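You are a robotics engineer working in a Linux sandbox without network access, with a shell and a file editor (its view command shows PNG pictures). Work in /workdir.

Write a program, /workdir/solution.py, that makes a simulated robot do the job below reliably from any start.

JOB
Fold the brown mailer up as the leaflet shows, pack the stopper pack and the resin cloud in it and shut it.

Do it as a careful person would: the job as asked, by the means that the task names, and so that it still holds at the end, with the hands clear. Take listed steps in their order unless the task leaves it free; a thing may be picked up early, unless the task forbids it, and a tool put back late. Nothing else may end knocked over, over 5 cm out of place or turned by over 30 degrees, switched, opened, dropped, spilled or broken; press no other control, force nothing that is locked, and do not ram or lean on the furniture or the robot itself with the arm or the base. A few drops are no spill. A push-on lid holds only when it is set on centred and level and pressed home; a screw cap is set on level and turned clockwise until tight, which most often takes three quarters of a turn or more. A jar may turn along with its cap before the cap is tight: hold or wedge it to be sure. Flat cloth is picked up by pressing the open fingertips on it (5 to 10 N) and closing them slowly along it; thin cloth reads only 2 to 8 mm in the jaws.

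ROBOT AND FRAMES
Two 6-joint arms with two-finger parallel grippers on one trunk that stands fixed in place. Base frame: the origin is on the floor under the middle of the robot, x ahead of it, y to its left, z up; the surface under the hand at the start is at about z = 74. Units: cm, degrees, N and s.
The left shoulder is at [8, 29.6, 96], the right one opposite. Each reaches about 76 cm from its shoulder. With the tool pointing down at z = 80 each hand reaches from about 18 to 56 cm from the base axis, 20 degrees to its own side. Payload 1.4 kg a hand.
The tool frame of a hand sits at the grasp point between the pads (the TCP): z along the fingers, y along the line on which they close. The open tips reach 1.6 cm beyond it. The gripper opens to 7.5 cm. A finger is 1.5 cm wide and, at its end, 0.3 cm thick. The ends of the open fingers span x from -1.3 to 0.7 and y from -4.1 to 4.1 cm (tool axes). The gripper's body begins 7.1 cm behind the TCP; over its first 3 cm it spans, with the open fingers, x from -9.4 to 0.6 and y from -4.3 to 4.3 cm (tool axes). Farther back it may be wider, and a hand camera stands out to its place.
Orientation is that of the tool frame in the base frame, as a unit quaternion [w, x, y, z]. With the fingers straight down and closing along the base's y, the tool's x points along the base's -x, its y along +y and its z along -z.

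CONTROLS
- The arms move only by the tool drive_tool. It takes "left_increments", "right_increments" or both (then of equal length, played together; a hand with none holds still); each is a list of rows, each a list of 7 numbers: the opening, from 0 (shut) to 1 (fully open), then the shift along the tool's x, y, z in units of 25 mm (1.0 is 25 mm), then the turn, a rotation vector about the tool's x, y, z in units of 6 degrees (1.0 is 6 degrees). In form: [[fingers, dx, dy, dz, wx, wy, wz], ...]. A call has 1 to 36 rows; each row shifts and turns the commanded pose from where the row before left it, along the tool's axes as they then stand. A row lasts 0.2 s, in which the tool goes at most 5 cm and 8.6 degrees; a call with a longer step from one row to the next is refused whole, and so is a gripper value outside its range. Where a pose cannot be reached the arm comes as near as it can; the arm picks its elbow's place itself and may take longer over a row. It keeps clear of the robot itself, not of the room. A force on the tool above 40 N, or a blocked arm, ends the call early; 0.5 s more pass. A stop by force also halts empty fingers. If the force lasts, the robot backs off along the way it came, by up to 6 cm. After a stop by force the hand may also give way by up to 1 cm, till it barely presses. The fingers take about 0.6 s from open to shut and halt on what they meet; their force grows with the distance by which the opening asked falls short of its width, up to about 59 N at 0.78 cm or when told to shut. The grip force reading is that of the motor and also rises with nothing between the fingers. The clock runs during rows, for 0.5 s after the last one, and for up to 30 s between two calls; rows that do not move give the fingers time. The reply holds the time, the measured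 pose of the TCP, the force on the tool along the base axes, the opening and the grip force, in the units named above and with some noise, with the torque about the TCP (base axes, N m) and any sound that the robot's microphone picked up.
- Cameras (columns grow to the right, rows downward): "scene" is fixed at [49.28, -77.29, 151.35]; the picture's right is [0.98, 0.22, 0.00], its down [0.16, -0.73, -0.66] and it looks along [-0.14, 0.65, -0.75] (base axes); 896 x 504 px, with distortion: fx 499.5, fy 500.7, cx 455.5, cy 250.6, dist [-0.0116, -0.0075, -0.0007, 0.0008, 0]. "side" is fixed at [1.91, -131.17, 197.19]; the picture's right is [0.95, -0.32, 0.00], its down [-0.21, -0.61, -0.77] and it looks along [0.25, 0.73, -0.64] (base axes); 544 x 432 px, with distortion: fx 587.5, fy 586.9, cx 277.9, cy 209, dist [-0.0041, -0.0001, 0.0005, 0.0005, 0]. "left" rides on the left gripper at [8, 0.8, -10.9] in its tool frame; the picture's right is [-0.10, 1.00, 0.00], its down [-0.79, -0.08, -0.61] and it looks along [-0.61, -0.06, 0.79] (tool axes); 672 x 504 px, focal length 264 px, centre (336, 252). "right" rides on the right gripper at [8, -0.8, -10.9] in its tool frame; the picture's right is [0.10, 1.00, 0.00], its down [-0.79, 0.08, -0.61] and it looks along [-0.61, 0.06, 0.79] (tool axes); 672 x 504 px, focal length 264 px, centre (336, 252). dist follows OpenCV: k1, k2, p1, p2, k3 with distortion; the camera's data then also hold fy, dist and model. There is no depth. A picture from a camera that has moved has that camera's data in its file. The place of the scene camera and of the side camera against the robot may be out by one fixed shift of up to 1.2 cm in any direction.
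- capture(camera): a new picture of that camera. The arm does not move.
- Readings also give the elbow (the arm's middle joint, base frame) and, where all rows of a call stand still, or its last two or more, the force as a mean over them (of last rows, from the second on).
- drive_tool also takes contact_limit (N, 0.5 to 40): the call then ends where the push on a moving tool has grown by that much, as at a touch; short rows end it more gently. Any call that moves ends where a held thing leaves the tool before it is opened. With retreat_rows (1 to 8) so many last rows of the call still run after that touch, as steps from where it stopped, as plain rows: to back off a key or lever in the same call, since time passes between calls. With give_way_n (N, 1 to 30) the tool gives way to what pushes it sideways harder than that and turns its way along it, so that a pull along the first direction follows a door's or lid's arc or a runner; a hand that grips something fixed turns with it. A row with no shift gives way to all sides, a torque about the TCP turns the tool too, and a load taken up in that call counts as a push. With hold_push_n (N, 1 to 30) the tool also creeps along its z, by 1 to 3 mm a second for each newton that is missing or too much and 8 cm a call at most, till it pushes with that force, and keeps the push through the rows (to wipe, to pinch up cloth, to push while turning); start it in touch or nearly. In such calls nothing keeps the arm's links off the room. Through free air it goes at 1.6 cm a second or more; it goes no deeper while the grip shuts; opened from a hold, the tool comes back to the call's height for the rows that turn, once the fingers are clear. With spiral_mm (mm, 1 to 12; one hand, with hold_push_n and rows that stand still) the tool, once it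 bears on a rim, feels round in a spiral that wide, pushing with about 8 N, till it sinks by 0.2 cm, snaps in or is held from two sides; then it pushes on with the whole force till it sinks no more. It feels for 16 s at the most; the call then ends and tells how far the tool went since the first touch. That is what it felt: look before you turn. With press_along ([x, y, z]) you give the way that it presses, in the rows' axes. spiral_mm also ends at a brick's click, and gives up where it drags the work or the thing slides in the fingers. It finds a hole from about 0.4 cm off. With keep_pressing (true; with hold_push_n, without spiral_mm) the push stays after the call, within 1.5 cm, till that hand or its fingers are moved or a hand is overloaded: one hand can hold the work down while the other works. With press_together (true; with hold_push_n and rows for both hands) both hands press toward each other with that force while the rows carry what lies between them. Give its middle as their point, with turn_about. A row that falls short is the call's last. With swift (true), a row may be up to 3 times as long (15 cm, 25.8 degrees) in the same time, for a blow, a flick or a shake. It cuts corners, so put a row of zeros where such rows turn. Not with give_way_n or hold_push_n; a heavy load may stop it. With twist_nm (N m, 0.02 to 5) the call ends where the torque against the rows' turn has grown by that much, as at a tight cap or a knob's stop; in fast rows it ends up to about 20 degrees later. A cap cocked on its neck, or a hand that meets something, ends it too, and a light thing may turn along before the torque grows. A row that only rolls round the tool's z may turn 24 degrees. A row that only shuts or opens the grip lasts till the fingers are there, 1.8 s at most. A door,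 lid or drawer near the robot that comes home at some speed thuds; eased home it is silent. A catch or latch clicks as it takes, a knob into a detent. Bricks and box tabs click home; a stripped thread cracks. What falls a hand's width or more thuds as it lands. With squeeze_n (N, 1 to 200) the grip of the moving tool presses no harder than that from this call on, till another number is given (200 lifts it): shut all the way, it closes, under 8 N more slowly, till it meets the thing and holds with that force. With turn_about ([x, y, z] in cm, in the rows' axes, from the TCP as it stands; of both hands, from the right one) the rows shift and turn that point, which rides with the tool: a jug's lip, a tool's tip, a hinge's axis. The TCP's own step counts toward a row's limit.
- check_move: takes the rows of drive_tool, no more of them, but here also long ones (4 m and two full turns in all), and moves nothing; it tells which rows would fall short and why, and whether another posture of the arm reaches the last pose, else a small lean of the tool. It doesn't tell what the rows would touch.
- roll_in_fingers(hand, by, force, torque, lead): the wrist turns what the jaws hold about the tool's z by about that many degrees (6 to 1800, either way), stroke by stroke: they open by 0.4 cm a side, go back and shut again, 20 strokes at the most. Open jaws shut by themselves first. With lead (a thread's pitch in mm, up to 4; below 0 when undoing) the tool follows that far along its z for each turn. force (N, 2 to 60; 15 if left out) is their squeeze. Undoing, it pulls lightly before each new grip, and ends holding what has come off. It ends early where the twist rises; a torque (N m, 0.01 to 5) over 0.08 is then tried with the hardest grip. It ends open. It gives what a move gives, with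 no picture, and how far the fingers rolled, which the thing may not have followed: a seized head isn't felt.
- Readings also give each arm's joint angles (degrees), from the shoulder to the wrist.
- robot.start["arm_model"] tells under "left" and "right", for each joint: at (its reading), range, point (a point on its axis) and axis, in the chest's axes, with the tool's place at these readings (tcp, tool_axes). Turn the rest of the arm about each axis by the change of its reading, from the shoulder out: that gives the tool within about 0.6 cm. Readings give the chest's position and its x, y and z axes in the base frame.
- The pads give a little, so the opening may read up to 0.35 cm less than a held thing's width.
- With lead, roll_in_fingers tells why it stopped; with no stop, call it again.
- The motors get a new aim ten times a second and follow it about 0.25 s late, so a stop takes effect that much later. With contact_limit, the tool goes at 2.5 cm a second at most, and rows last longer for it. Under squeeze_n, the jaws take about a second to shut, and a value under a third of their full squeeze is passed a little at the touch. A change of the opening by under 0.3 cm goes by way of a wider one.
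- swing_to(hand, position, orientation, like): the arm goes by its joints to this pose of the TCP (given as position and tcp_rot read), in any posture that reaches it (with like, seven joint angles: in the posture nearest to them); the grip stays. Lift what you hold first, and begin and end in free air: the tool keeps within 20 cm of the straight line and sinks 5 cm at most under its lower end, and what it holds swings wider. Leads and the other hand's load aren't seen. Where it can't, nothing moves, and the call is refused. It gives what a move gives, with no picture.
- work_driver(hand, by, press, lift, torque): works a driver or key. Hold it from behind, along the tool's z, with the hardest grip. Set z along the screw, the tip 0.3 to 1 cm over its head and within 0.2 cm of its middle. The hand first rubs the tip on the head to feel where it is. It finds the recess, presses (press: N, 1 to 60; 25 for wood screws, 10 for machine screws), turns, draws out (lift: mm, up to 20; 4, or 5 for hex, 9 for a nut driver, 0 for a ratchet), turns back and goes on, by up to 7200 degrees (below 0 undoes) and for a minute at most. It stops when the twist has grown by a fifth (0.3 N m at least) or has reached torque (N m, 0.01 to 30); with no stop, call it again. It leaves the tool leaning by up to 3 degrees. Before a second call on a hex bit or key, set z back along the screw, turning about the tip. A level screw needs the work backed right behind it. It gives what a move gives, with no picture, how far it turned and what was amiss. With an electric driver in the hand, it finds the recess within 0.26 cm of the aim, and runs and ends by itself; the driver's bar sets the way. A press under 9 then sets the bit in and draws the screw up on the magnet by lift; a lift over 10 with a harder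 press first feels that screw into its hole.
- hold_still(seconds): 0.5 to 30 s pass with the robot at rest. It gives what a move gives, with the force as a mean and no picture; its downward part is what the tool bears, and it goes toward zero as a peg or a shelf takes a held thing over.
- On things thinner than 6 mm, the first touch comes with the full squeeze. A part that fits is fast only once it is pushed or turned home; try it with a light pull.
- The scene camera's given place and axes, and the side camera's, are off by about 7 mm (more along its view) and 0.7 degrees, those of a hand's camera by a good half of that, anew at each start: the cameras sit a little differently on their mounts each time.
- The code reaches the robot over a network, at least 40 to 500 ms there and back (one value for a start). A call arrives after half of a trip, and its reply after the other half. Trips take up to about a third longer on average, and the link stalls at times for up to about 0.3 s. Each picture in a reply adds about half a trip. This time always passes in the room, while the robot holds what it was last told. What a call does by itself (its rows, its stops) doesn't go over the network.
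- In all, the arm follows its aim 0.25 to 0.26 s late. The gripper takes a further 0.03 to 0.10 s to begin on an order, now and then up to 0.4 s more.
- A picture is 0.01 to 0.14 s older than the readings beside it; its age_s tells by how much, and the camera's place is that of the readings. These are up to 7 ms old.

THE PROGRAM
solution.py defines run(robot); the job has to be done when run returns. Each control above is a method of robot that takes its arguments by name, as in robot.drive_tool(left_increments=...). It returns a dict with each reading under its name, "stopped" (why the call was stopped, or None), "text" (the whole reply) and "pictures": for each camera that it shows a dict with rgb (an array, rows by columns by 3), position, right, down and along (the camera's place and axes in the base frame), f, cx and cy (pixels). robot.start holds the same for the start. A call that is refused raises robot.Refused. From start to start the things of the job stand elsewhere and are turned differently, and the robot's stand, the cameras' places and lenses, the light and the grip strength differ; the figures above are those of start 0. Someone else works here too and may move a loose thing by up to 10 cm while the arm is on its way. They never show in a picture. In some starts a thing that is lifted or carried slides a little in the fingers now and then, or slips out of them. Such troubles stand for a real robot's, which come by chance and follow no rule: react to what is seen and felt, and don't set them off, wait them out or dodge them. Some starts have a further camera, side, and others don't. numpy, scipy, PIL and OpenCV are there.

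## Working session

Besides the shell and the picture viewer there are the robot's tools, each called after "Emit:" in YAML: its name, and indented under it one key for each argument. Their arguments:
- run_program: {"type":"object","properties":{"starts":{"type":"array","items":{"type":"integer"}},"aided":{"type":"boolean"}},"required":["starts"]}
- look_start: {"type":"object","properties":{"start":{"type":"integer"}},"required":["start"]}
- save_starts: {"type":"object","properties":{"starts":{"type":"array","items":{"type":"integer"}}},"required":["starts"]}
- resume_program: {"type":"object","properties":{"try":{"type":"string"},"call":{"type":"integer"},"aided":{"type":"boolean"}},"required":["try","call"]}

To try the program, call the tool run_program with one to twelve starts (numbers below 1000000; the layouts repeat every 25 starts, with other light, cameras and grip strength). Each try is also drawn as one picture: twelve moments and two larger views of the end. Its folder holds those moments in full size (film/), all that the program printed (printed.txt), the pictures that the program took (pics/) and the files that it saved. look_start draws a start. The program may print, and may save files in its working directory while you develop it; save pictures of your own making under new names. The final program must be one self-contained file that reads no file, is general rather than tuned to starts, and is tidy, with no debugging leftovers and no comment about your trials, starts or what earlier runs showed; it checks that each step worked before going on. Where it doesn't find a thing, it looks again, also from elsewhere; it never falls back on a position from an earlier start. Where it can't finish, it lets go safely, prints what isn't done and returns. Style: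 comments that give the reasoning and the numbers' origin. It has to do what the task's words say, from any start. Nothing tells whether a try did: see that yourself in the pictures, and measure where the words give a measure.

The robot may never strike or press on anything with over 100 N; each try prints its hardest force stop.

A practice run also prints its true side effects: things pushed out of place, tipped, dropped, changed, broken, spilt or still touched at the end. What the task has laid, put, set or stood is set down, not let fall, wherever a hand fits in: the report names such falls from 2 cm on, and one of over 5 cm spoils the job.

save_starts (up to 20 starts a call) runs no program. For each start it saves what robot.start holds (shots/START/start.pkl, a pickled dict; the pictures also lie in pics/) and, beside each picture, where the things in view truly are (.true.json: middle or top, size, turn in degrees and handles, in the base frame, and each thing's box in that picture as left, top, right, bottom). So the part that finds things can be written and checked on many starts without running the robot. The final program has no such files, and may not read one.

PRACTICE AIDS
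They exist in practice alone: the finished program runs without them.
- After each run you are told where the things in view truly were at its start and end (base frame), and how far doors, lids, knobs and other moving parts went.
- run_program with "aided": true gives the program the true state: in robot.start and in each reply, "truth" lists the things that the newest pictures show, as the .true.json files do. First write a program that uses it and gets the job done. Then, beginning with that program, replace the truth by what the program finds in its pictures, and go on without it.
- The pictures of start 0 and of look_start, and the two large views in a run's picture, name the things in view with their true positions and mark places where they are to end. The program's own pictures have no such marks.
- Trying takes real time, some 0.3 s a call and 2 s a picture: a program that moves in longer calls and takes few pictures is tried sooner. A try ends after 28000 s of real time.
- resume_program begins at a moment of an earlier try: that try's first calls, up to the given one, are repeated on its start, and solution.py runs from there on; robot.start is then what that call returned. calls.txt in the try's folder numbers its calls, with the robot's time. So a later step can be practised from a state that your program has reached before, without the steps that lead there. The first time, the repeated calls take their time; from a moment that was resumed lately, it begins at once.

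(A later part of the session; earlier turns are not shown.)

```bash
cd /workdir && cat src/h_paths.py src/l_run.py exp/dbg.py exp/e1.py
```

```text
SIDE = {"left": -1, "right": 1}
OTHER = {"left": "right", "right": "left"}
LETTER = {"left": "L", "right": "R"}
CORNER = vec(0.5, 0, 1.6)  # the corner of the tips that is lowest when the tool leans over its camera


class Stop(NamedTuple):
    """A waypoint of the right hand in the box frame: the tool's point at p, pressing down (N)."""

    p: np.ndarray
    R: np.ndarray
    gap: float = 0.0
    point: np.ndarray = TIP
    press: float = 0.0

    def shifted(self, *by):
        return self._replace(p=np.add(self.p, by))

    def backed(self, by):
        return self.shifted(*-by * self.R[:, 2])

    def opened(self, gap):
        return self._replace(gap=gap)

    def pressing(self, press):
        return self._replace(press=press)

    def folded(self, panel, **angles):
        """Carried along with a panel as the creases turn by these angles."""
        T = panel_poses(angles)[panel]
        return self._replace(p=apply(T, self.p), R=T[:3, :3] @ self.R)

    def pose(self, hand, box):
        """The pose to command, mirrored for the left hand."""
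        s = SIDE[hand]
        T = box @ np.diag((s, 1, 1, 1)) @ tip_at(self.p, self.R, self.point) @ np.diag((1, s, 1, 1))
        return pushing(hand, T, -self.press * UP, self.point * (1, s, 1)) if self.press else T


def on(panel, u, v, z=0.0, **angles):
    """Where a point of the flat blank gets to when it is folded."""
    return apply(panel_poses(angles)[panel], (u, v, z))


def finger(side, gap):
    """The tip of the finger on one side of the tool's y."""
    return TIP + (0, side * max(gap, BOARD) / 2, 0)


def inward(turn, tilt, roll=0):
    """The tool tilted toward the box, its tail turned and its camera rolled toward the front."""
    return facing(lean(180 - turn, tilt), lean(-turn, 90)) @ rz(roll)


def forward(tilt):
    """The tool tilted toward the lid, closing along the box."""
    return facing(lean(90, tilt), (0, -1, 0))


STAND_OFF = Stop(vec(17, -3, 13), inward(10, 50), FULL_GAP)  # clear of an unfolded wing
WALL_LOOKOUT = Stop(vec(17, 2, 10), inward(0, 35), 4.5)
HOLD = 30
LID_LOOKOUT = Stop(vec(16, -2, 24), inward(10, 52), FULL_GAP)
HOLD_DOWN = Stop(vec(19.5, -1.5, 0.2), forward(28), 0, CORNER, 12)


class Prise:
    """One fingertip stands inside a wall's crease, the other catches its edge, and the hand rocks over."""

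    def __init__(self, wall, angle):
        # The back wall's own edge is taken up by the lid, so its ear's edge is used.
        self.way, self.u, width = (-1, 3.0, 6.25) if wall == "front" else (1, 10.0, 5.9)
        self.gap = min(FULL_GAP, width * cosd(angle) + 1.4)
        self.v = self.way * (5.65 + width * cosd(angle) - self.gap)
        self.height, self.width = width * sind(angle), width
        self.closing = self.gap - width * cosd(angle) + 0.25  # brings the inner tip just up to the crease
        # Leaning 3.5 degrees puts the outer tip on the table while the inner one is on the board.
        self.down = self.at(-3.5, 0)

    def at(self, angle, closed, press=0):
        gap = self.gap - closed
        p = vec(self.u, self.v + 0.5 * self.way * closed, 0.25 - 0.3 * sind(max(angle, 0)))
        return Stop(p, rx(self.way * angle) @ inward(0, 0), gap, finger(self.way, gap), press)

    def standing(self, closed):
        """Pressing on both tips alike."""
        s = self.at(-3.5, closed)
        return Stop(s.p + s.R @ (TIP - s.point), s.R, s.gap, TIP, 17)

    def rocking(self, by):
        return [self.at(a, self.closing, 21).opened(self.width - 0.8) for a in np.linspace(0, by, 8)]

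    def lookout(self):
        return Stop(vec(self.u + 3, 6 * self.way, 8), inward(10, 15), FULL_GAP)


def front_grip(angle=90, tilt=40, gap=0):
    """The jaws on the front wall, the outer finger lying against it."""
    upright = Stop(vec(4.8, -5.15 + max(gap - BOARD, 0) / 2, 4.3), inward(0, tilt), gap)
    return upright.folded("front", front=angle - 90)


def front_scoop(angle, gap):
    """The outer finger under the low front wall; the hand cannot lean further than for 45 degrees."""
    return front_grip(45, 20, gap).shifted(*on("front", 0, -11.4, front=angle) - on("front", 0, -11.4, front=45))


def back_grip(angle, gap=0, out=0):
    """The jaws on a back ear. Bending the ear a little keeps the wrist off the table and in range."""
    bent = np.interp(angle, (30, 60, 90, 146), (27, 8, 0, -20))
    flat = Stop(vec(10.9 + out, 8.8 + 0.4 * out, BOARD / 2), facing(lean(213, 90), (0, -1, 0)), gap)
    return flat.folded("back_earR", back=angle, back_earR=bent)


def ear_push(wall, angle):
    """The shut tips behind an ear; low on the back ear, so as to pass under the wing."""
    if wall == "front":
        return Stop(on("front_earR", 11.8, -8.0, -0.45, front=90, front_earR=angle), inward(0, 43))
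    p = on("back_earR", 11.9, 6.3, -0.45, back=85, back_earR=angle)
    p[2] = np.interp(angle, (30, 80, 150), (1.6, 1.4, 0.75))
    return Stop(p, inward(np.interp(angle, (0, 150), (20, 38)), 56, 90))


def side_stroke(total, tilt=45, gap=None):
    """The inner fingertip 1.6 cm from the inner wall's end, with the side folded this far in all.

    Without a gap given, the other finger stands just outside the outer wall."""
    def way(a):
        return vec(cosd(a), 0, sind(a))

    outer, top = min(total, 90), min(total, np.interp(total, (230, 260), (180, 165)))
    end = vec(8.84, -1, BOARD / 2) + 6.3 * way(outer) + 0.67 * way(top) + 6.2 * way(total)
    p = end - 1.6 * way(max(total, 45)) + 0.15 * way(max(total, 45) - 90)
    if gap is None:
        gap = min((9.05 - p[0]) / cosd(tilt), FULL_GAP)
    return Stop(p, ry(tilt) @ forward(28), gap, TIP + (0, gap / 2, 0))


SIDE_SCOOP = [side_stroke(9, 45, 0).shifted(*d) for d in ((4.5, 0, 1.5), (3, 0, 0), (-0.3, 0, 0))]
SIDE_ROLL = {a[0]: side_stroke(*a) for a in (
    (25, 45, 0), (35, 45, 0), (45, 45, 0), (55, 45, 0), (67, 45, 3), (78, 45, 6), (90, 45, 7.5), (110, 45, 7.5),
    (130, 45, 7.5), (150, 45, 7.5), (170, 40), (190, 25), (205, 13), (225, 4), (240, 0), (255, 0))}


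def side_pinch(z, roll=0, gap=0):
    """The jaws astride the doubled side wall."""
    return Stop(vec(8.5, -1, z), ry(roll) @ forward(28), gap)


def wing_grip(angle, gap=0):
    """The jaws on a wing. Past 80 degrees the outer finger alone pushes on, and the lid gives way."""
    give = np.interp(angle, (90, 110, 140, 178), (0, 0.4, 1.3, 2.4))
    p = on("wingR", 11.0, 15.9, back=87, wingR=angle) + (0, give, 0)
    return Stop(p, rx(-3) @ inward(min(angle, 80), 60), gap, finger(-1, gap))


WING_PUSH = [wing_grip(a, gap) for a, gap in ((85, 0.8), (92, 1.5), (100, 2.2))] + [
    wing_grip(a, 2.6) for a in np.linspace(110, 178, 6)]


def wing_pinch(u, v, gap):
    """One finger behind the lid, the other at (u, v) before the wing."""
    return Stop(vec(u, v, 13), rx(-2) @ inward(0, 58), gap, finger(1, gap))


def tuck_grip(angle, gap=0, press=0):
    """The jaws on the tuck flap of the upright lid; pressing down keeps the box from tipping."""
    wrist = np.interp(angle, (3, 80, 130), (3, 80, 65))
    return Stop(on("tuck", 0, 24.8, back=88, lid=2, tuck=angle), rx(wrist) @ inward(0, 42), gap, finger(-1, gap), press)


def lid_fork(lid, tuck, wrist, press=4, wider=0):
    """The jaws astride the lid's front corner, one tip on the tuck flap and the other on the lid."""
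    hinge, corner = (on("lid", 0, v, back=89, lid=lid) for v in (11.45, 21.43))
    p = on("tuck", 0, 25.0, back=89, lid=lid, tuck=tuck)
    R, up = rx(wrist) @ inward(0, 45), rx(wrist) @ UP
    on_lid = corner + (hinge - corner) * np.clip((p - corner) @ up / ((hinge - corner) @ up), 0, 1)
    gap = min((p - on_lid) @ R[:, 1] + wider, FULL_GAP)
    return Stop(p, R, gap, finger(1, gap), press)


def lid_press(lid, wrist=10, press=3):
    """The rear fingertip on the lid, the other one out before the front wall."""
    return Stop(on("lid", 0, 18.0, back=89, lid=lid), rx(wrist) @ inward(0, 45), 5, finger(-1, 5), press)


def together(hand, stops, other=None):
    """Pairs of waypoints for a working hand and the one that holds the box meanwhile."""
    return [{hand: s, OTHER[hand]: other} if other else {hand: s} for s in stops]


def prise_work():
    return together("left", [Prise("front", 0).at(42, 1.5), Prise("front", 0).down])


def scoop_work():
    return together("left", [front_scoop(20, 3).backed(3), Prise("back", 0).at(50, 1.5, 21), Prise("back", 0).down],
                    HOLD_DOWN)


def front_work():
    return together("left", [front_grip(a, 20) for a in (143, 90)])


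def back_work():
    return together("left", [back_grip(146), back_grip(22, out=5), back_grip(22), front_grip(84, 20)], HOLD_DOWN)


def side_work(hand):
    ears = [ear_push(wall, a) for wall in ("back", "front") for a in (-28, 150)]
    return together(hand, ears + SIDE_SCOOP[:2] + [SIDE_ROLL[a] for a in (45, 90, 150, 190, 255)] + [STAND_OFF], front_grip())


def wing_work(hand):
    stops = [wing_grip(0).backed(6), wing_grip(80), WING_PUSH[-1], wing_pinch(14, 2.7, 6), wing_pinch(4.4, 5, 1)]
    return together(hand, stops + [STAND_OFF], front_grip())


def lid_work(hand):
    return together(hand, [tuck_grip(80, 0, 9), tuck_grip(-10).shifted(0, 0, 4.5), lid_fork(60, 120, 30),
                           lid_press(92), LID_LOOKOUT])


def steps(bench):
    """The job in the leaflet's order; each step is named before it is done."""
    folder, packer = Folder(bench), Packer(bench)
    G.folder, G.packer = folder, packer  # DEBUG

    def side(hand):
        folder.stand_by(hand, side_work(hand))
        folder.fold_ear(hand, "back")
        folder.fold_ear(hand, "front")

    def wings():
        for hand in HANDS:
            folder.stand_by(hand, wing_work(hand))
            folder.fold_wing(hand)

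    def lid():
        hand = max(HANDS, key=lambda h: bench.best_spot(lid_work(h))[1])
        folder.carry(lid_work(hand))
        folder.leave_front()
        bench.park(OTHER[hand])
        folder.come(hand, LID_LOOKOUT)
        bench.inspect(hand)
        folder.fold_tuck(hand)
        folder.shut(hand)

    def pack():
        folder.leave_front()
        for name in ITEMS:
            packer.pack(name)

    return [("survey", bench.survey),
            ("clear", packer.clear_away),
            ("pf", lambda: folder.prise("front")),
            ("pb", lambda: folder.prise("back")),
            ("front", folder.raise_front),
            ("back", folder.raise_back),
            ("earsR", lambda: side("right")),
            ("sideR", lambda: folder.roll_side("right")),
            ("earsL", lambda: side("left")),
            ("sideL", lambda: folder.roll_side("left")),
            ("pack", pack),
            ("wings", wings),
            ("lid", lid),
            ("end", bench.park)]
# ---- development only
import builtins, pickle, time, copy, os
np.set_printoptions(precision=2,suppress=True,linewidth=200)
class G: ask=None; sync=False; dry=False; strict=False; match=''; n=0; T={}; seen=set(); log=None; verbose=False; rig=None; pt={}; touch={}
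def log(*a):
    if G.log is None: G.log=open('log.txt','w')
    builtins.print(*a,file=G.log,flush=True)
NAMES={'front wall':'front','back wall':'back','lid':'lid','tuck flap':'tuck'}
for _s,_S in (('left','L'),('right','R')):
    for _a,_b in (('front ear','front_ear'),('back ear','back_ear'),('lid wing','wing'),('outer wall','outer'),('wall top','top'),('inner wall','inner')): NAMES[_s+' '+_a]=_b+_S
def _upd(r):
    G.seen=set()
    for t in r.get('truth',[]):
        n=t['name'].replace('brown mailer ',''); n=NAMES.get(n,n); G.T[n]=t; G.seen.add(n)
class Spy:
    def __init__(s,robot): s._r=robot; s.start=robot.start; s.Refused=robot.Refused; _upd(robot.start)
    def __getattr__(s,name):
        def f(**k):
            r=getattr(s._r,name)(**k); G.n+=1; _upd(r)
            if name=='capture':
                c=k['camera']; d=r['pictures'][c]; e=G.rig.est; cv2.imwrite(f"p{G.n:03d}_{c}.jpg",d['rgb'][:,:,::-1],[cv2.IMWRITE_JPEG_QUALITY,93,cv2.IMWRITE_JPEG_SAMPLING_FACTOR,cv2.IMWRITE_JPEG_SAMPLING_FACTOR_444])
                with open('shots.pkl','ab') as o: pickle.dump(dict(n=G.n,cam=c,data={a:b for a,b in d.items() if a!='rgb'},readings={a:b for a,b in G.rig.reply.items() if a not in('pictures','truth','text')},x=e.x,P=e.P,mount=e.mount,tints=G.rig.tints,truth={n:G.T[n] for n in G.seen},ask=G.ask),o)
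                G.ask=None
            return r
        return f
def true_box():
    m=G.T['brown mailer']; return pose([*m['centre'][:2],74],rz(m['yaw']))
def tell(label='',force=0):
    if G.dry and G.verbose and not force: return
    if 'brown mailer' not in G.T: return log('   ',label)
    m=G.T['brown mailer']
    log('    TRUE',label,m['centre'],m['yaw'],m.get('tilt'),' '.join(f"{n}{'=' if n in G.seen else '?'}{t['now']:.0f}" for n,t in sorted(G.T.items()) if 'now' in t and abs(t['now'])>2.9))
def trace_fit(est,name,view,now,y,m,e):
    cam=nudged(now,y); ang={n:a+d for (n,a),d in zip(est.angles().items(),y[6:])}
    im=np.ascontiguousarray(view.pic.rgb[:,:,::-1])
    for uv in view.visible_edges(cam,ang)[2]: cv2.circle(im,tuple((uv*16).astype(int).tolist()),10,(0,255,0),-1,cv2.LINE_AA,4)
    cv2.imwrite(f'f{G.n:03d}_{name}.jpg',im)
    G.match=f'{int(m)}/{int(e)}'
    if m<.6*e: log(G.n,'fit',name,int(m),int(e),y[:6].round(1))
def trace_plan(rig,rows):
    for h,r in rows.items():
        q,m=min((joints_for(h,T) for T,_ in r),key=lambda a:a[1])
        if m<0: log('!! unreachable',G.n+1,h,round(m,1),q.round())
    n=len(r); c=min(self_clearance({h:rows[h][i][0] if h in rows else rig.command[h] for h in HANDS}) for i in sorted({*range(0,n,3),n-1}))
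    if c<1.5: log('!! close',G.n+1,round(c,1))
def trace_move(rig,rows):
    B=rig.est.box()
    with open('moves.pkl','ab') as f: pickle.dump((G.n,dict(rig.command),{k:v for k,v in rig.reply.items() if k not in('pictures','truth')}),f)
    if G.verbose:
        for h in rows:
            pt=G.pt.get(h,TIP); a=apply(inv(B)@rig.where(h),pt)
            log(G.n,h[0],a,'e',a-apply(inv(B)@rig.aim(h),pt),'F',np.round(rig.force(h)@B[:3,:3]).astype(int),'g',rig.reply[h+'_finger_gap'])
        if G.dry: tell(' '.join(f'{k}={v:.0f}' for k,v in G.touch.items()),1)
    for l in rig.reply['text'].split('\n'):
        if not l.startswith(('clock','left_','right_','chest','left joints','right joints','stops so','hardest press')): log(G.n,'  >>',l[:250])
    if G.strict and 'left the tool' not in rig.reply['text'] and (rig.reply['stopped'] or 'out of reach' in rig.reply['text']): raise SystemExit
def checkpoint(b,name):
    """save state so that resume_program can go on from this call"""
    d=dict(b.rig.__dict__); d['est']=dict(b.est.__dict__); d.pop('reply'); d.pop('robot')
    pickle.dump((d,(b.table and b.table.__dict__,b.items,[{k:v for k,v in o.__dict__.items() if k not in('bench','rig','est')} for o in (G.folder,G.packer)]),G.n,G.T),open(f'ck_{name}.pkl','wb')); log('CHECKPOINT',name,'call',G.n,'clock',b.rig.reply['clock'])
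def restore(b,blob):
    d,(t,b.items,o),G.n,T=pickle.loads(blob); G.folder.__dict__.update(o[0]); G.packer.__dict__.update(o[1]); b.est.__dict__.update(d.pop('est')); b.rig.__dict__.update(d); G.T={**T,**G.T}
    b.table=Table.__new__(Table); b.table.__dict__.update(t)
def trace_survey(b,pics):
    tb=b.table; im=np.dstack([np.clip(tb.to_any*12+60,0,255)*(tb.to_any>0)]*3).astype(np.uint8); im[tb.to_tall<0]=(90,0,0); im[abs(tb.depth(tb.cells))<.6]=(0,0,255)
    im[tb.index(np.vstack([apply(b.est.box(),surface_points({})),b.item_points()]))]=(0,120,0); cv2.imwrite('map.png',im[::-1,::-1])
    log('SURVEY edge',tb.azimuth,tb.edge,[len(s) for s in b.rig.shifts.values()],*[v.round(2) for v in b.rig.tints.values()]); trace_state(b,{})
    for n,T in b.items.items(): trace_item(n,(T,0))
def trace_item(n,f):
    t=G.T.get(n)
    if f is None: return log(G.n,'item',n,'none',t and t['centre'])
    log(G.n,'item',n,f[0][:2,3].round(1),round(f[1],2),*(('err',f[0][:2,3]-t['centre'][:2],round((yaw_of(f[0])-t['yaw']+90)%180-90)) if t else ()))
def trace_state(b,creases):
    if G.sync and set(creases)-G.seen:
        seen=set(G.seen); b.rig.picture('scene'); G.seen|=seen
    A=b.est.angles(); B=b.est.box(); s=f"{G.n} STATE {B[0,3]:.1f} {B[1,3]:.1f} {yaw_of(B):.0f}"
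    if 'brown mailer' in G.T:
        D=inv(true_box())@B; s+=f" err {D[0,3]:.1f} {D[1,3]:.1f} {yaw_of(D):.0f}"+(f" tilt {G.T['brown mailer'].get('tilt')}" if G.T['brown mailer'].get('tilt') else '')
    for n in CREASES:
        t=G.T.get(n,{}).get('now')
        if n in creases or (n in G.seen and t is not None and abs(t-A[n])>6): s+=f" {n}:{A[n]:.0f}~{b.est.spread(n)[0]:.0f}"+(f"({t:.0f}{'' if n in G.seen else '?'})" if t is not None else '')
    log(s,'m',G.match)
    for n in G.seen&set(CREASES) if G.sync else ():
        if abs(G.T[n]['now']-A[n])>3: b.est.assume(n,G.T[n]['now'],2)
def sync(j,s=2):
    for n in CREASES:
        if n in G.T and 'now' in G.T[n]: j.est.assume(n,G.T[n]['now'],s)
def need(n,lo,hi=999):
    if not lo<=G.T[n]['now']<=hi and not (G.dry and not hasattr(G,'O')): log('NEED',n); raise SystemExit
def trace_stop(f,h,s):
    rig=f.rig; B=rig.est.box(); k=SIDE[h]; a=apply(inv(B)@rig.where(h),s.point*(1,k,1))*(k,1,1)
    log('   .',G.n,h[0],s.p.round(1),'off',(a-s.p).round(1),'F',np.round(rig.force(h)@B[:3,:3]*(k,1,1)).astype(int),'g',round(rig.opening(h),1))
    if G.pics: rig.picture(h if G.pics is True else G.pics); tell()
G.pics=False
def main(robot,last='end',pics=()):
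    b=Bench(Rig(Spy(robot))); G.rig=b.rig; S=steps(b); names=[n for n,_ in S]; i=0
    if BLOB: restore(b,BLOB); i=names.index(AFTER)+1
    for n,f in S[i:names.index(last)+1]:
        G.pics=n in pics
        try: f()
        except Failed as e: log('FAILED',n,e); b.rig.picture('scene'); tell(); return b
        checkpoint(b,n)
    b.rig.picture('scene'); tell('END'); return b
def run(robot):
    G.sync=True; main(robot)
```

```bash
cd /workdir && cat src/k_fold.py
```

```text
class Folder:
    """The folds. A crease keeps about six tenths of what it is bent, more if held, so each is overbent."""

    def __init__(self, bench):
        self.bench, self.rig, self.est = bench, bench.rig, bench.est
        self.holder = None  # the hand that has the front wall in its jaws
        self.held_down = False  # whether the right hand pins the flat side to the table

    def go(self, hand, stops, step=1.5, turn=7, **options):
        self.rig.move({hand: [(s.pose(hand, self.est.box()), s.gap) for s in stops]}, step, turn, **options)
        trace_stop(self, hand, stops[-1])  # DEBUG

    def come(self, hand, stop):
        self.bench.travel(hand, stop.pose(hand, self.est.box()), stop.gap)
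        trace_stop(self, hand, stop)  # DEBUG

    def clamp(self, hand):
        self.rig.move({hand: (None, 0)}, squeeze_n=200)
        if not self.has_card(hand):
            raise Failed("the jaws missed the card")

    def has_card(self, hand):
        return 0.08 < self.rig.opening(hand) < 0.8

    def furthest(self, hand, stop_at, angles):
        """The largest of the angles whose waypoint the arm reaches. A joint's stop may come 4 degrees early."""
        def reached(angle):
            stop, box = stop_at(angle), self.est.box()
            poses = stop.pressing(0).pose(hand, box), self.est.read_pose(hand, stop.pose(hand, box))
            return all(joints_for(hand, T)[1] > 4 and self_clearance({hand: T}) > 0.3 for T in poses)

        return max(filter(reached, angles), default=angles[0])

    def fold(self, hand, lookout, likely, least, act, tries=4):
        """Work on a crease, the first of those whose likely angles are given, until it is seen to stay folded."""
        crease = next(iter(likely))
        for attempt in range(tries):
            log("== fold", crease, attempt)  # DEBUG
            try:
                act()
            except Failed as why:
                log("   failed:", why)  # DEBUG
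                self.rig.back_off(hand)
            self.come(hand, lookout)
            if self.bench.inspect(hand, 0.8, **likely)[crease] >= least - attempt:
                return
        raise Failed(f"the crease '{crease}' does not stay folded")

    def hold_down(self):
        # A stop of either hand takes the push off this one.
        if self.held_down and "right" in self.rig.adrift:
            self.let_up()
        if not self.held_down:
            self.come("right", HOLD_DOWN.pressing(0).shifted(0, 0, 4))
            self.go("right", [HOLD_DOWN.pressing(0).shifted(0, 0, 1.2)])
            self.held_down = True
            self.bench.bear_down({"right": HOLD_DOWN.pose("right", self.est.box())}, HOLD_DOWN.press)

    def let_up(self):
        if self.held_down:
            self.rig.move({"right": [pose(z * UP) @ self.rig.where("right") for z in (0.5, 6)]}, 1.5)
        self.held_down = False
        self.bench.park("right")

    def take_front(self, hand, tilt=40):
        """Grip the standing front wall, by which the box is held and moved."""
        if self.holder == hand:
            return
        self.leave_front()
        for tries_left in (2, 1, 0):
            self.come(hand, front_grip(self.est.angles()["front"], tilt).backed(5).shifted(2, 0, 0).opened(4))
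            grip = front_grip(self.bench.inspect(hand)["front"], tilt)
            self.go(hand, [grip.backed(4).opened(3.5), grip.opened(3.5)], 1)
            try:
                self.clamp(hand)
                break
            except Failed:
                self.rig.back_off(hand)
                if not tries_left:
                    raise
        self.go(hand, [front_grip(a, tilt) for a in np.linspace(self.est.angles()["front"], 90, 4)], 1)
        self.est.assume("front", 90, 2)
        self.holder = hand

    def leave_front(self):
        if self.holder:
            hand, self.holder = self.holder, None
            self.rig.move({hand: [(None, 3), self.rig.aim(hand) @ pose(-6 * UP)]}, 1.5)
            self.bench.park(hand)

    def carry(self, work):
        """Move the box by its front wall to where there is room for some work."""
        goal, _, gain = self.bench.best_spot(work)
        if gain > 3:
            self.bench.park(OTHER[self.holder])
            B = self.est.box()
            grip = inv(B) @ self.rig.aim(self.holder)
            self.rig.move({self.holder: [between(B, goal, s) @ grip for s in np.linspace(0, 1, 5)]}, 2, 5)
            self.est.assume_box(goal, 0.5, 3)

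    def make_room(self, work):
        """Slide the flat blank if it has to."""
        if self.bench.best_spot(work)[2] >= 5:
            self.let_up()
            self.bench.slide(work)
            self.bench.park("right")

    def prise(self, wall):
        """Lift the front or back wall far enough off the table for a finger to get under it."""
        rig = self.rig

        def act():
            self.make_room(prise_work() if wall == "front" else scoop_work())
            path = Prise(wall, max(self.est.angles()[wall], 0))
            self.come("left", path.down.shifted(0, 0, 6))
            self.bench.inspect("left", 0.3)
            self.go("left", [path.down.shifted(0, 0, 1.2 + path.height)], 2.5)
            self.bench.inspect("left", 0.3)
            self.go("left", [path.down.shifted(0, 0, 0.8)], 0.6)
            drop = self.bench.bear_down({"left": path.standing(0).pose("left", self.est.box())}, 17)["left"]
            self.go("left", [path.standing(path.closing).shifted(0, 0, -drop)], settle=4, squeeze_n=25)
            if wall == "back":
                self.hold_down()
            by = self.furthest("left", lambda a: path.at(a, path.closing, 21), range(30, 56, 2))
            # Lifting the edge takes 4 N; a squeeze of 12 N holds it by friction without buckling the card.
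            self.go("left", [s.shifted(0, 0, -drop) for s in path.rocking(by)], 2, 8, squeeze_n=12)
            rig.wait(5)
            rest = 0.56 * (by - 10)
            free = path.at(rest, path.closing).opened(path.gap)._replace(point=path.down.point)
            self.go("left", [path.rocking(rest)[-1].pressing(15), *[free.pressing(15)] * 3,
                             free.shifted(0, 0, 0.35), free.shifted(3, 0, 1.8)], 0.6, 4)

        self.fold("left", Prise(wall, 0).lookout(), {wall: (22, 30, 12, 2)}, 16 if wall == "front" else 20, act, 6)

    def raise_front(self):
        def act():
            self.holder = None
            if self.est.angles()["front"] < 11:
                self.prise("front")
            if self.est.angles()["front"] > 50:
                self.take_front("left", 20)
            else:
                self.make_room(scoop_work())
                self.hold_down()
                self.come("left", Stop(vec(9, -11, 7), rx(25) @ inward(0, 20), 3))
                angle = self.bench.inspect("left")["front"]
                under = front_scoop(angle, 3).shifted(0, -0.5, 0)
                self.go("left", [under.backed(3), under], 1)
                self.go("left", [front_scoop(angle, 1.4), front_scoop(45, 0.4)], 0.5)
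                self.clamp("left")
            self.let_up()
            if not self.holder:
                self.go("left", [front_grip(a, 20) for a in np.linspace(45, 90, 5)], 1)
            self.holder = "left"
            self.est.assume("front", 90, 3)
            self.carry(front_work())
            most = self.furthest("left", lambda a: front_grip(a, 20), range(125, 146))
            over = [front_grip(a, 20) for a in np.linspace(90, most, 7)]
            self.go("left", over, 1, 5)
            self.rig.wait(HOLD)
            self.go("left", over[::-1], 1)
            self.carry(back_work())
            self.hold_down()
            self.holder = None
            grip = front_grip(86, 20)
            self.go("left", [grip, grip.opened(3), grip.opened(3).backed(6)])

        self.fold("left", WALL_LOOKOUT, {"front": (86, 65, 40, 20)}, 82, act)

    def raise_back(self):
        def act():
            self.hold_down()
            angle = self.est.angles()["back"]
            self.come("left", back_grip(angle, 4.5, 4.5))
            angle = self.bench.inspect("left", 0.3)["back"]
            self.go("left", [back_grip(angle, 4.5, 3.5), back_grip(angle, 4.5)], 0.7)
            self.clamp("left")
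            most = self.furthest("left", back_grip, range(125, 148))
            self.go("left", [back_grip(a) for a in np.linspace(angle, most, 13)], 1, 5)
            self.rig.wait(HOLD)
            self.go("left", [back_grip(a) for a in np.linspace(most, 86, 7)], 1)
            self.go("left", [back_grip(86, 3), back_grip(86, 3, 5)])

        self.fold("left", STAND_OFF, {"back": (86, 65, 40, 20)}, 84, act)

    def stand_by(self, hand, work):
        """The other hand holds the box where this one has room, and this one looks at it."""
        self.take_front(OTHER[hand])
        if self.held_down:
            self.let_up()
        self.carry(work)
        self.come(hand, STAND_OFF)
        self.bench.inspect(hand)

    def fold_ear(self, hand, wall):
        crease = wall + "_ear" + LETTER[hand]
        most = 155 if wall == "front" else 150

        def act():
            start = ear_push(wall, self.est.angles()[crease] - 28)
            self.go(hand, [start.shifted(4.5, 0, 2), start], 3)
            self.go(hand, [ear_push(wall, a) for a in np.linspace(self.est.angles()[crease] - 28, most, 13)], 0.7)
            self.rig.wait(4)
            self.go(hand, [ear_push(wall, a) for a in np.linspace(most, 65, 5)] + [ear_push(wall, 65).backed(5)], 1.2)

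        self.fold(hand, STAND_OFF, {crease: (85, 60, 30, 0)}, 62, act)

    def roll_side(self, hand):
        """Raise a side wall, roll it over the ears and press its tab home."""
        rig = self.rig
        names = [part + LETTER[hand] for part in ("outer", "top", "inner")]

        def scoop():
            # The holder tips the box by 7 degrees, so that the fingertips get under the far end.
            grip = rig.aim(self.holder)
            pivot = self.est.box() @ pose((-8.84 * SIDE[hand], 0, 0))
            self.go(hand, [SIDE_SCOOP[0].shifted(-2, -1, 5), SIDE_SCOOP[0]], 3)
            rig.move({self.holder: pivot @ pose(R=ry(-7 * SIDE[hand])) @ inv(pivot) @ grip}, 1, 3)
            try:
                self.go(hand, SIDE_SCOOP[1:] + [side_stroke(12, 45, 0)], 0.7)
            finally:
                rig.move({self.holder: grip}, 0.5, 3)

        def act():
            outer, top, inner = (self.est.angles()[name] for name in names)
            total = outer + top + inner
            if total < 12:
                scoop()
            else:
                gap = np.interp(total, (55, 90), (0, FULL_GAP))
                touch = side_stroke(90, 45, gap)._replace(p=on("innerR", 20.3, -1, -1, outerR=outer, topR=top, innerR=inner))
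                self.go(hand, [touch.shifted(5, 0, 5), touch.shifted(5, 0, 0), touch], 2)
            self.go(hand, [stop for angle, stop in SIDE_ROLL.items() if angle > min(1.2 * total, 230)], 0.8)
            self.go(hand, [side_pinch(2.4, 0, 1.3)], 0.5)
            self.go(hand, [side_pinch(2.0, -3, 1.3), side_pinch(2.0, -3)], 0.5, settle=4, squeeze_n=22)
            for z in (1.4, 0.9, 0.4):
                if "click" not in rig.reply["text"]:
                    self.go(hand, [side_pinch(z, -5)], 0.3)
            self.go(hand, [side_pinch(1.6), side_pinch(2.2, 0, 3), side_pinch(6, 0, 5), side_pinch(12, 0, FULL_GAP)],
                    squeeze_n=200)

        self.fold(hand, STAND_OFF, dict(zip(names, ((90, 50, 45, 0), (80, 40, 0, 0), (100, 50, 0, 0)))), 84, act)

    def fold_wing(self, hand):
        crease = "wing" + LETTER[hand]

        def act():
            angle = self.est.angles()[crease]
            if angle < 55:
                self.go(hand, [wing_grip(angle).backed(6).opened(5), wing_grip(angle).opened(5)], 2)
                self.clamp(hand)
                self.go(hand, [wing_grip(a) for a in np.linspace(angle, 80, 9)], 1, 6)
                self.go(hand, WING_PUSH, 0.5, 5)
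                self.go(hand, [wing_grip(a, 2.6) for a in np.linspace(178, 80, 6)] + [wing_grip(80, 2.6).backed(5)], 1.2)
            else:
                # Pinched flat against the lid, a wing comes back to just square.
                self.go(hand, [wing_pinch(14, 2.7, 6).shifted(0, -0.0, 0)], 3)
                self.go(hand, [wing_pinch(7, 2.5, 5.5), wing_pinch(5, 2.8, 5)], 0.8)
                self.go(hand, [wing_pinch(4.2, 3.8, 3.3), wing_pinch(4.4, 5.0, 0.6)], 0.5, settle=1)
                self.go(hand, [wing_pinch(5, 3, 5), wing_pinch(8, 2.3, 6), wing_pinch(14, 2.3, 6)], 1.2)

        self.fold(hand, STAND_OFF, {crease: (88, 65, 35, 0)}, 85, act)

    def fold_tuck(self, hand):
        def act():
            angle = self.est.angles()["tuck"]
            astride = tuck_grip(angle - 10).opened(7)
            self.go(hand, [astride.shifted(6, 0, 5), astride.shifted(0, 0, 4.5), astride], 2)
            self.go(hand, [tuck_grip(angle)], 1)
            self.clamp(hand)
            self.go(hand, [tuck_grip(a, 0, 9) for a in np.linspace(angle, 80, 9)], 1, 5)
            self.go(hand, [tuck_grip(a, gap, 10) for a, gap in
                           ((85, 0.8), (92, 1.5), (100, 2.5), (110, 3.2), (118, 3.2), (125, 3.2))], 0.5, 5)
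            self.rig.wait(3)
            self.go(hand, [tuck_grip(a, 3.2) for a in (110, 90, 70, 55)] + [tuck_grip(55, 3.2).backed(5)], 1.2)

        self.fold(hand, LID_LOOKOUT, {"tuck": (55, 75, 30, 0), "lid": (1, 1, 1, 1)}, 38, act)

    def shut(self, hand):
        """Only the tuck flap's spring against the front wall holds the lid, so it is bent no further than needed."""
        def act():
            lid, tuck = max(self.est.angles()["lid"], 0), self.est.angles()["tuck"]
            if lid < 60 or tuck < 80:
                over = lid_fork(lid, min(tuck, 60) - 5, 3, 0, 4.5).shifted(0, 0, 3 + lid / 12)
                self.go(hand, [over.shifted(4, 0, 2), over], 2)
                self.go(hand, [lid_fork(lid, t, 3, 3, wider) for t, wider in ((60, 4), (75, 3), (90, 1.5))], 0.7, 5)
                # At 120 degrees the flap's end passes 1.4 cm inside the front wall.
                self.go(hand, [lid_fork(max(a, lid), t, wrist) for a, t, wrist in (
                    (10, 100, 3), (20, 108, 3), (30, 114, 3), (40, 120, 12), (50, 120, 22), (60, 120, 30), (70, 120, 30))], 0.7, 5)
                self.go(hand, [lid_press(75, 22)], 0.7, 5)
            else:
                self.go(hand, [lid_press(lid, press=0).shifted(0, 0, z) for z in (6, 1)], 2)
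            self.go(hand, [lid_press(88), lid_press(92, press=7)], 0.7, 5)
            self.rig.wait(30)
            self.go(hand, [lid_press(90, press=0).shifted(0, 0, z) for z in (1, 11)], 1)

        self.fold(hand, LID_LOOKOUT, {"lid": (91, 70, 70, 45, 20), "tuck": (89, 104, 60, 65, 65)}, 87, act)
```

```bash
cd /workdir && cat src/i_bench.py src/g_find.py
```

```text
DOWN = facing(-UP, (-1, 0, 0))
PARK = {h: pose((24, -28 * SIDE[h], 97), ry(-10) @ DOWN) for h in HANDS}
SPOTS = block(range(36, 56, 2), range(-8, 28, 2), range(-105, -34, 5))  # where the mailer may be worked on
AMPLE = 18  # degrees of room in the joints beyond which more is no better


class Bench:
    """Knows where things are on the table and where the arms have room to work."""

    def __init__(self, rig):
        self.rig, self.est = rig, rig.est
        self.table = None
        self.items = {}

    def park(self, *hands):
        for hand in hands or HANDS:
            if np.abs(pose_change(self.rig.where(hand), PARK[hand])).max() > 4:
                self.travel(hand, PARK[hand])

    def leeway(self, hand, T, gap, things):
        """How near an arm comes to the table, to points on it, to anything tall and to the robot itself."""
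        pieces, local = gripper_pieces(gap), apply(inv(T), things)
        pts, radii = spheres(arm_capsules(hand, T)[2:])
        return min(*(np.linalg.norm(local - np.clip(local, P.min(0), P.max(0)), axis=1).min() for P in pieces),
                   apply(T, np.vstack(pieces))[:, 2].min() - TABLE_Z,
                   (np.min([np.linalg.norm(pts[:, None] - things, axis=2).min(1), pts[:, 2] - TABLE_Z,
                            self.table.to_tall[self.table.index(pts)] + 1], 0) - radii).min(),
                   self_clearance({hand: T, OTHER[hand]: self.rig.where(OTHER[hand])}))

    def route(self, hand, goal, gap):
        """A way through free air: straight in the joints, with the ends backed out and raised as needed."""
        def exits(T):
            raised = [pose(z * UP) @ T @ pose(-back * UP) for back, z in ((4, 2), (0, 7), (5, 12), (3, 22))]
            return [joints_for(hand, P)[0] for P in [T] + [within_reach(hand, P, 6) for P in raised]]

        things = np.vstack([apply(self.est.box(), surface_points(self.est.angles())), self.item_points()])
        starts, ends, best = exits(self.rig.aim(hand)), exits(goal), (np.inf, None)
        for i, k in sorted(np.ndindex(len(starts), len(ends)), key=sum):
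            corners, path, cost = [starts[0], starts[i], ends[k], ends[0]], [], 0.3 * (i + k)
            for leg, (a, b) in enumerate(zip(corners, corners[1:])):
                # About 3 cm apart: a degree moves the tips by 0.8 cm in the first joints, 0.1 in the last.
                n = int(np.ceil(np.abs((b - a) * (0.8, 0.8, 0.7, 0.4, 0.3, 0.2)).max() / 3))
                for s in np.linspace(0, 1, n + 1)[1:]:
                    if cost < best[0]:
                        path.append((arm_chain(hand, a + s * (b - a))[0], np.interp(leg + s, (1, 2), (self.rig.gap[hand], gap))))
                        cost += max(0, 2.5 - self.leeway(hand, *path[-1], things)) ** 3
            best = min(best, (cost, path), key=lambda option: option[0])
        if best[0] > 12: log("   route", hand, round(best[0]), len(best[1]))  # DEBUG
        return best[1] + [(goal, gap)]

    def travel(self, hand, goal, gap=FULL_GAP):
        """Take an empty hand to a pose in free air, or as near as it reaches."""
        goal = within_reach(hand, goal, 4)
        try:
            self.rig.move({hand: self.route(hand, goal, gap)}, 4.5, 8.4, squeeze_n=200)
        except Failed:
            self.rig.back_off(hand)
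            self.rig.move({hand: self.route(hand, goal, gap)}, 3, 8.4, squeeze_n=200)
        self.rig.regain(hand)

    def look_around(self, height=107):
        """Pictures from all cameras, the hands looking ahead, outward and down in turn."""
        pictures = []
        for x, y, z, turn, tilt in ((31, 19, height, -8, 28), (26, 24, 98, 45, 15), (24, 28, 97, 0, 10)):
            self.rig.move({h: (pose((x, -y * s, z), rz(-turn * s) @ ry(-tilt) @ DOWN), FULL_GAP)
                           for h, s in SIDE.items()}, 4, 8)
            pictures += [self.rig.picture(camera) for camera in ("scene", *HANDS)]
        return pictures

    def survey(self):
        """Find the blank, learn the arms' and cameras' errors from it, then find the items and map the table."""
        rig = self.rig
        rig.move({h: (PARK[h], FULL_GAP) for h in HANDS}, 4, 8)
        pictures = [Picture("scene", rig.robot.start["pictures"]["scene"], rig.robot.start)]
        for height in (107, 101, 96):
            pictures += self.look_around(height)
            rig.tints = {c: table_tint([p for p in pictures if p.camera == c]) for c in ("scene", *HANDS)}
            views = [rig.view(p) for p in pictures]
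            everywhere = block(range(22, 66, 4), range(-30, 52, 4), range(-180, 180, 15))
            self.est.assume_box(search_mailer(views, {}, everywhere), 2, 4)
            if any([self.est.see(rig.view(p)) for p in pictures[-3:-2] + pictures[-8:-6]]):
                break
        else:
            raise Failed("the mailer was not found")
        for hand in HANDS:
            pictures += self.calibrate(hand)
        views = [rig.view(p) for p in pictures]
        for name in ITEMS:
            self.find_item(name, views)
        self.table = Table(views, np.vstack([apply(self.est.box(), surface_points({})), self.item_points()]))
        trace_survey(self, pictures)  # DEBUG

    def calibrate(self, hand):
        """Look at the blank from close by with the wrist turned every way."""
        s, pictures = SIDE[hand], []
        for offset, tilt, sway, roll in (((0, 6, 14), 25, 0, 0), ((-6, 10, 8), 10, 15, 70), ((6, 4, 8), 35, -20, -60),
                                         ((0, 12, 8), 15, -10, -30), ((0, 0, 7), 40, 10, 30)):
            p = self.est.box()[:3, 3] + vec(*offset) * (1, -s, 1)
            way = rz(atan2d(*(p - ARM_BASE[hand])[1::-1]))
            for nearer in range(0, 21, 2):
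                T = tip_at(p - 0.7 * nearer * way[:, 0], way @ ry(-tilt - nearer) @ rx(s * sway) @ rz(s * roll) @ DOWN)
                if self.room({hand: T, OTHER[hand]: PARK[OTHER[hand]]}) > 10:
                    self.rig.move({hand: T}, 4, 8)
                    pictures.append(self.rig.picture(hand))
                    if not self.est.see(self.rig.view(pictures[-1])):
                        self.relocate(hand)
                    break
        self.rig.move({hand: PARK[hand]}, 4, 8)
        return pictures

    def find_item(self, name, views=None):
        """Take the item's place from the views that agree best; look round again while none shows it."""
        for height in (107, 101, 96, None):
            found = [f for f in (spot_item(view, name) for view in views or []) if f]
            if found:
                middle = np.median([T[:3, 3] for T, _ in found], 0)
                self.items[name] = min(found, key=lambda f: np.linalg.norm(f[0][:3, 3] - middle) + 5 * f[1])[0]
                return
            if height:
                self.park()
                views = [self.rig.view(p) for p in self.look_around(height)]
        raise Failed(f"the {name} was not found")

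    def item_points(self, but=None):
        outline = block((-3.7, -1.2, 1.2, 3.7), (-2, 0, 2), (1.8,))
        return np.vstack([vec(0, 0, 0)] + [apply(T, outline) for name, T in self.items.items() if name != but])

    def relocate(self, camera, tries=None):
        """Find the mailer anew, up to 12 cm from where it was."""
        rig, B = self.rig, self.est.box()
        pictures = {c: rig.picture(c) for c in ("scene", *HANDS)}
        near = block(range(-12, 13, 3), range(-12, 13, 3), range(-45, 46, 15)) + (B[0, 3], B[1, 3], yaw_of(B))
        self.est.assume_box(search_mailer([rig.view(p) for p in pictures.values()], self.est.angles(), near), 1.5, 6)
        tell("relocate")  # DEBUG
        if not any([self.est.see(rig.view(pictures[c]), tries=tries) for c in ("scene", camera)]):
            raise Failed("the mailer does not look as expected")

    def inspect(self, camera, moved=0.4, **creases):
        """Measure the mailer's place, and the given creases starting from each of their likely angles."""
        self.est.loosen("box", (moved, moved, 0, 0, 0, 4 * moved))
        for name, angle in self.est.angles().items():
            self.est.loosen(name, 0.3 + 0.02 * abs(angle))
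        for name, angles in creases.items():
            self.est.assume(name, angles[0], max(np.ptp(angles) / 2, 4))
        tries = [dict(zip(creases, angles)) for angles in zip(*creases.values())]
        G.ask = creases  # DEBUG
        if not self.rig.look(camera, tries=tries):
            self.relocate(camera, tries)
        trace_state(self, creases)  # DEBUG
        return self.est.angles()

    def room(self, poses, enough=-np.inf):
        """The least margin of some poses: degrees in the joints, or four times the cm to anything."""
        least = min(joints_for(h, T)[1] for h, T in poses.items())
        if least > enough:
            least = min(least, 4 * self_clearance(poses))
        if least > enough and self.table:
            pts, radii = spheres([c for h, T in poses.items() for c in arm_capsules(h, T)[3:] + hand_capsules(T)])
            least = min(least, 4 * (self.table.to_tall[self.table.index(pts)] - radii).min() + 4)
        return least

    def best_spot(self, work):
        """Where to put the mailer for some work, its margin there, and how much that gains on staying."""
        B, table = self.est.box(), self.table
        spots = np.vstack([(B[0, 3], B[1, 3], yaw_of(B)), SPOTS])
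        cost = 0.2 * np.linalg.norm(spots[:, :2] - spots[0, :2], axis=1) + 0.05 * np.abs(wrap(spots[:, 2] - spots[0, 2]))
        # The floor's middle, and whatever is pressed on, has to be well on the table.
        pressed = [s.p for stops in work for s in stops.values() if s.press] + [(0, 0, 0)]
        limit = np.min([np.full(len(spots), AMPLE), 3 * table.depth(spots) - 9,
                        4 * table.depth(placed(spots, pressed)).min(1), 4 * self.elbow_room(spots)], 0)
        merits = np.full(len(spots), -np.inf)
        for i in [0, *np.argsort(cost - limit)]:
            enough, least = merits.max() + cost[i], limit[i]
            for stops in work:
                if least > enough:
                    least = min(least, self.room({h: s.pose(h, flat_pose(*spots[i])) for h, s in stops.items()}, enough))
            merits[i] = least - cost[i] if least > enough else merits[i]
        best = merits.argmax()
        log("spot", spots[0].round(), "->", spots[best].round(), round(merits[best] + cost[best]), round(merits[0]))  # DEBUG
        return flat_pose(*spots[best]), merits[best] + cost[best], merits[best] - merits[0]

    def elbow_room(self, spots):
        """How far the mailer would be from other things at each spot."""
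        own, table = surface_points(self.est.angles()), self.table
        taken = np.zeros(table.SHAPE, bool)
        taken[table.index(self.item_points())] = True
        return np.minimum(table.to_any + 1, signed_distance(taken) + 2)[table.index(placed(spots, own))].min(1)

    def fingertip(self, hand, p, press=0, drag=(0, 0, 0)):
        """A pose, as upright as the reach allows, with the shut tips at p (base frame).

        drag is the way in which they pull what they press on, whose friction on the table is 0.4."""
        way = atan2d(*(p - ARM_BASE[hand])[1::-1])
        for tilt in range(10, 57, 2):
            T = tip_at(p, facing(lean(way, tilt), lean(way + 180, 90)), CORNER)
            if joints_for(hand, T)[1] > 15:
                break
        return pushing(hand, T, press * (0.4 * np.asarray(drag) - UP), CORNER)

    def bear_down(self, poses, force):
        """Go to poses meant to press with a force, and on until it is felt. Returns each hand's further drop."""
        drop = dict.fromkeys(poses, 0.0)
        for _ in range(5):
            self.rig.move({h: pose(-drop[h] * UP) @ T for h, T in poses.items()}, 0.35)
            # The reading is good to some 4 N, and the arm gives about 1 cm under 20 N.
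            lack = {h: force - self.rig.force(h)[2] for h in poses}
            off = [h for h in poses if not -8 < lack[h] < 3]
            if not off:
                break
            for h in off:
                drop[h] += np.clip(lack[h] / 22, -0.4, 0.35)
        return drop

    def slide(self, work):
        """Shift and turn the flat blank with two fingertips until there is room for some work."""
        rig = self.rig
        for _ in range(8):
            goal, _, gain = self.best_spot(work)
            if gain < 5:
                return
            B = self.est.box()
            turn = wrap(yaw_of(goal) - yaw_of(B))
            share = 1 / max(np.ceil(abs(turn) / 50), 1)
            turn, shift = share * turn, share * (goal[:3, 3] - B[:3, 3])
            # The fingertips stand abreast as the robot sees them, but if possible on the two side walls.
            across = atan2d(*(B[:3, 3] + shift / 2)[1::-1]) - 90 - turn / 2
            across += np.clip(wrap(yaw_of(B) - across), -25, 25)

            def place(hand, s):
                return B[:3, 3] + s * shift + rz(s * turn + across) @ vec(9.3 * SIDE[hand], 0, 0)

            def at(hand, s, z, press=0, moving=False):
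                way = (place(hand, s + 0.05) - place(hand, s - 0.05)) * 10
                return self.fingertip(hand, place(hand, s) + z * UP, press, moving * way / max(np.linalg.norm(way), 1))

            for hand in HANDS:
                self.travel(hand, at(hand, 0, 9), 0)
            self.inspect("right")
            if np.linalg.norm(self.est.box()[:3, 3] - B[:3, 3]) > 1:
                continue
            rig.move({h: at(h, 0, 1.2) for h in HANDS})
            drop = self.bear_down({h: at(h, 0, 0.2, 10) for h in HANDS}, 10)
            rig.move({h: [at(h, s, 0.2 - drop[h], 10, True) for s in np.linspace(0, 1, 7)] for h in HANDS}, 1.2, settle=2)
            rig.move({h: [at(h, 1, z) for z in (0.3, 2, 9)] for h in HANDS}, 1.5)
            self.est.assume_box(pose(B[:3, 3] + shift, rz(turn) @ B[:3, :3]), 1.2, 6)
            self.inspect("left")


ITEMS = {"stopper pack": vec(8.0, 4.5, 2.0), "resin cloud": vec(8.2, 4.8, 1.8)}  # length, width, height


def flat_pose(x, y, yaw):
    return pose((x, y, TABLE_Z), rz(yaw))


def yaw_of(T):
    return atan2d(T[1, 0], T[0, 0])


def placed(spots, pts):
    """Box-frame points in the base frame, for each spot (x, y, yaw)."""
    x, y, yaw = np.asarray(spots, float).T[..., None]
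    c, s = cosd(yaw), sind(yaw)
    u, v, z = np.asarray(pts, float).T
    return np.stack([x + c * u - s * v, y + s * u + c * v, TABLE_Z + z + 0 * x], -1)


def search_mailer(views, angles, spots):
    """The spot, near one of those given, at which most of the mailer falls on card colour in all views."""
    pts = surface_points(angles)
    evidence = [cv2.GaussianBlur((2 * v.coloured("card") - 1).astype(np.float32) * (v.blocked == 0), (0, 0), 2)
                for v in views]
    for image in evidence:
        image[[0, -1]] = image[:, [0, -1]] = 0

    def scores(spots):
        P = placed(spots, pts)
        return sum(sample(image, v.pic.project(P)).mean(1) for v, image in zip(views, evidence))

    best = spots[np.argsort(-scores(spots))[:8]]
    for size in (1, 0.5, 0.25):
        near = (best[:, None] + size * block((-2, 0, 2), (-2, 0, 2), (-7, 0, 7))).reshape(-1, 3)
        best = near[np.argsort(-scores(near))[:8]]
    return flat_pose(*best[0])


def spot_item(view, name):
    """An item's pose on the table (x along its length) and how well its size fits, or None."""
    length, width, height = ITEMS[name]
    mask = cv2.morphologyEx(view.coloured(name).astype(np.uint8), cv2.MORPH_OPEN, np.ones((3, 3)))
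    mask = cv2.morphologyEx(mask, cv2.MORPH_CLOSE, np.ones((7, 7)))
    found = []
    for contour in cv2.findContours(mask, cv2.RETR_EXTERNAL, cv2.CHAIN_APPROX_NONE)[0]:
        if cv2.contourArea(contour) < 60 or view.shows(contour[:, 0]).mean() < 0.9:
            continue
        # The outline takes in the sides too; the footprint is what it covers at both top and bottom.
        hull = cv2.convexHull(contour)[:, 0]
        area, foot = cv2.intersectConvexConvex(
            *(cv2.convexHull(view.pic.on_plane(hull, TABLE_Z + z).astype(np.float32)) for z in (0.1, height)))
        if area < 10:
            continue
        foot = foot[:, 0].astype(float)
        yaw = min(range(180), key=lambda a: np.ptp(foot @ (-sind(a), cosd(a))))
        local = foot @ rz(yaw)[:2, :2]
        middle = rz(yaw)[:2, :2] @ (local.min(0) + local.max(0)) / 2
        misfit = np.abs(np.log(np.ptp(local, axis=0) / (length, width))).max()
        if misfit < 0.3 and min(np.linalg.norm(middle - ARM_BASE[h][:2]) for h in HANDS) < 80:
            found.append((flat_pose(*middle, yaw), misfit))
    return min(found, key=lambda f: f[1], default=None)


def widened(mask, size):
    return cv2.dilate(mask.astype(np.uint8), np.ones((size, size))) > 0


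def signed_distance(mask):
    """Cells to the nearest marked one, below zero within the marked ones."""
    outside, within = (cv2.distanceTransform(m.astype(np.uint8), cv2.DIST_L2, 5) for m in (~mask, mask))
    return np.minimum(outside, 99) - within


class Table:
    """A map of the table in cells of 1 cm: its front edge, and how far each place is from other things."""

    ORIGIN, SHAPE = vec(-10, -70), (115, 165)

    def __init__(self, views, own):
        """own lists points of the mailer and the items, which are no obstacles."""
        self.cells = np.dstack(np.indices(self.SHAPE)) + self.ORIGIN
        P = np.dstack([self.cells, np.full(self.SHAPE, TABLE_Z)]).reshape(-1, 3)
        seen, bare, clean = np.zeros((3, *self.SHAPE))
        for view in views:
            uv = view.pic.project(P)
            shown = view.shows(uv).reshape(self.SHAPE)
            other = shown & (sample(view.coloured("table").astype(np.float32), uv) < 0.5).reshape(self.SHAPE)
            seen += shown
            bare += shown & ~other
            # Views disagree by a cell or so; thin things are widened first, lest they average out.
            clean += shown & ~widened(other, 3)
        covered = np.zeros(self.SHAPE, bool)
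        covered[self.index(own)] = True
        covered = widened(covered, 5)
        bare = cv2.medianBlur((bare > 0.4 * seen).astype(np.uint8), 3)
        labels = cv2.connectedComponents(bare | covered, connectivity=4)[1]
        top = labels == np.bincount(labels[covered]).argmax()
        # The front edge is the line with most bare table behind it and most of anything else before it.
        sign = np.where(top, 1.0, -1.0) * ~covered * (seen > 0)
        lines = []
        for azimuth in range(-70, 71):
            depth = np.clip(self.cells @ (cosd(azimuth), sind(azimuth)), 0, 70).astype(int)
            steps = np.convolve(np.bincount(depth.ravel(), sign.ravel()), [1] * 4 + [-1] * 4, "same")[12:55]
            lines.append((steps.max(), azimuth, 12 + steps.argmax()))
        _, self.azimuth, self.edge = max(lines)
        judged = (seen > 0) & (self.depth(self.cells) > 3) & ~widened(covered, 5)
        # Whatever is over 9 cm across is taken to be tall: walls, the leaflet's stand.
        self.to_tall = signed_distance(widened(~widened(top | ~judged, 9), 9))
        self.to_any = signed_distance(cv2.medianBlur((judged & ~(top & (clean > 0.4 * seen))).astype(np.uint8), 3) > 0)

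    def index(self, P):
        at = np.clip(np.round(np.asarray(P)[..., :2] - self.ORIGIN), 0, np.subtract(self.SHAPE, 1)).astype(int)
        return at[..., 0], at[..., 1]

    def depth(self, P):
        """How far points lie behind the front edge."""
        return np.asarray(P)[..., :2] @ (cosd(self.azimuth), sind(self.azimuth)) - self.edge
```

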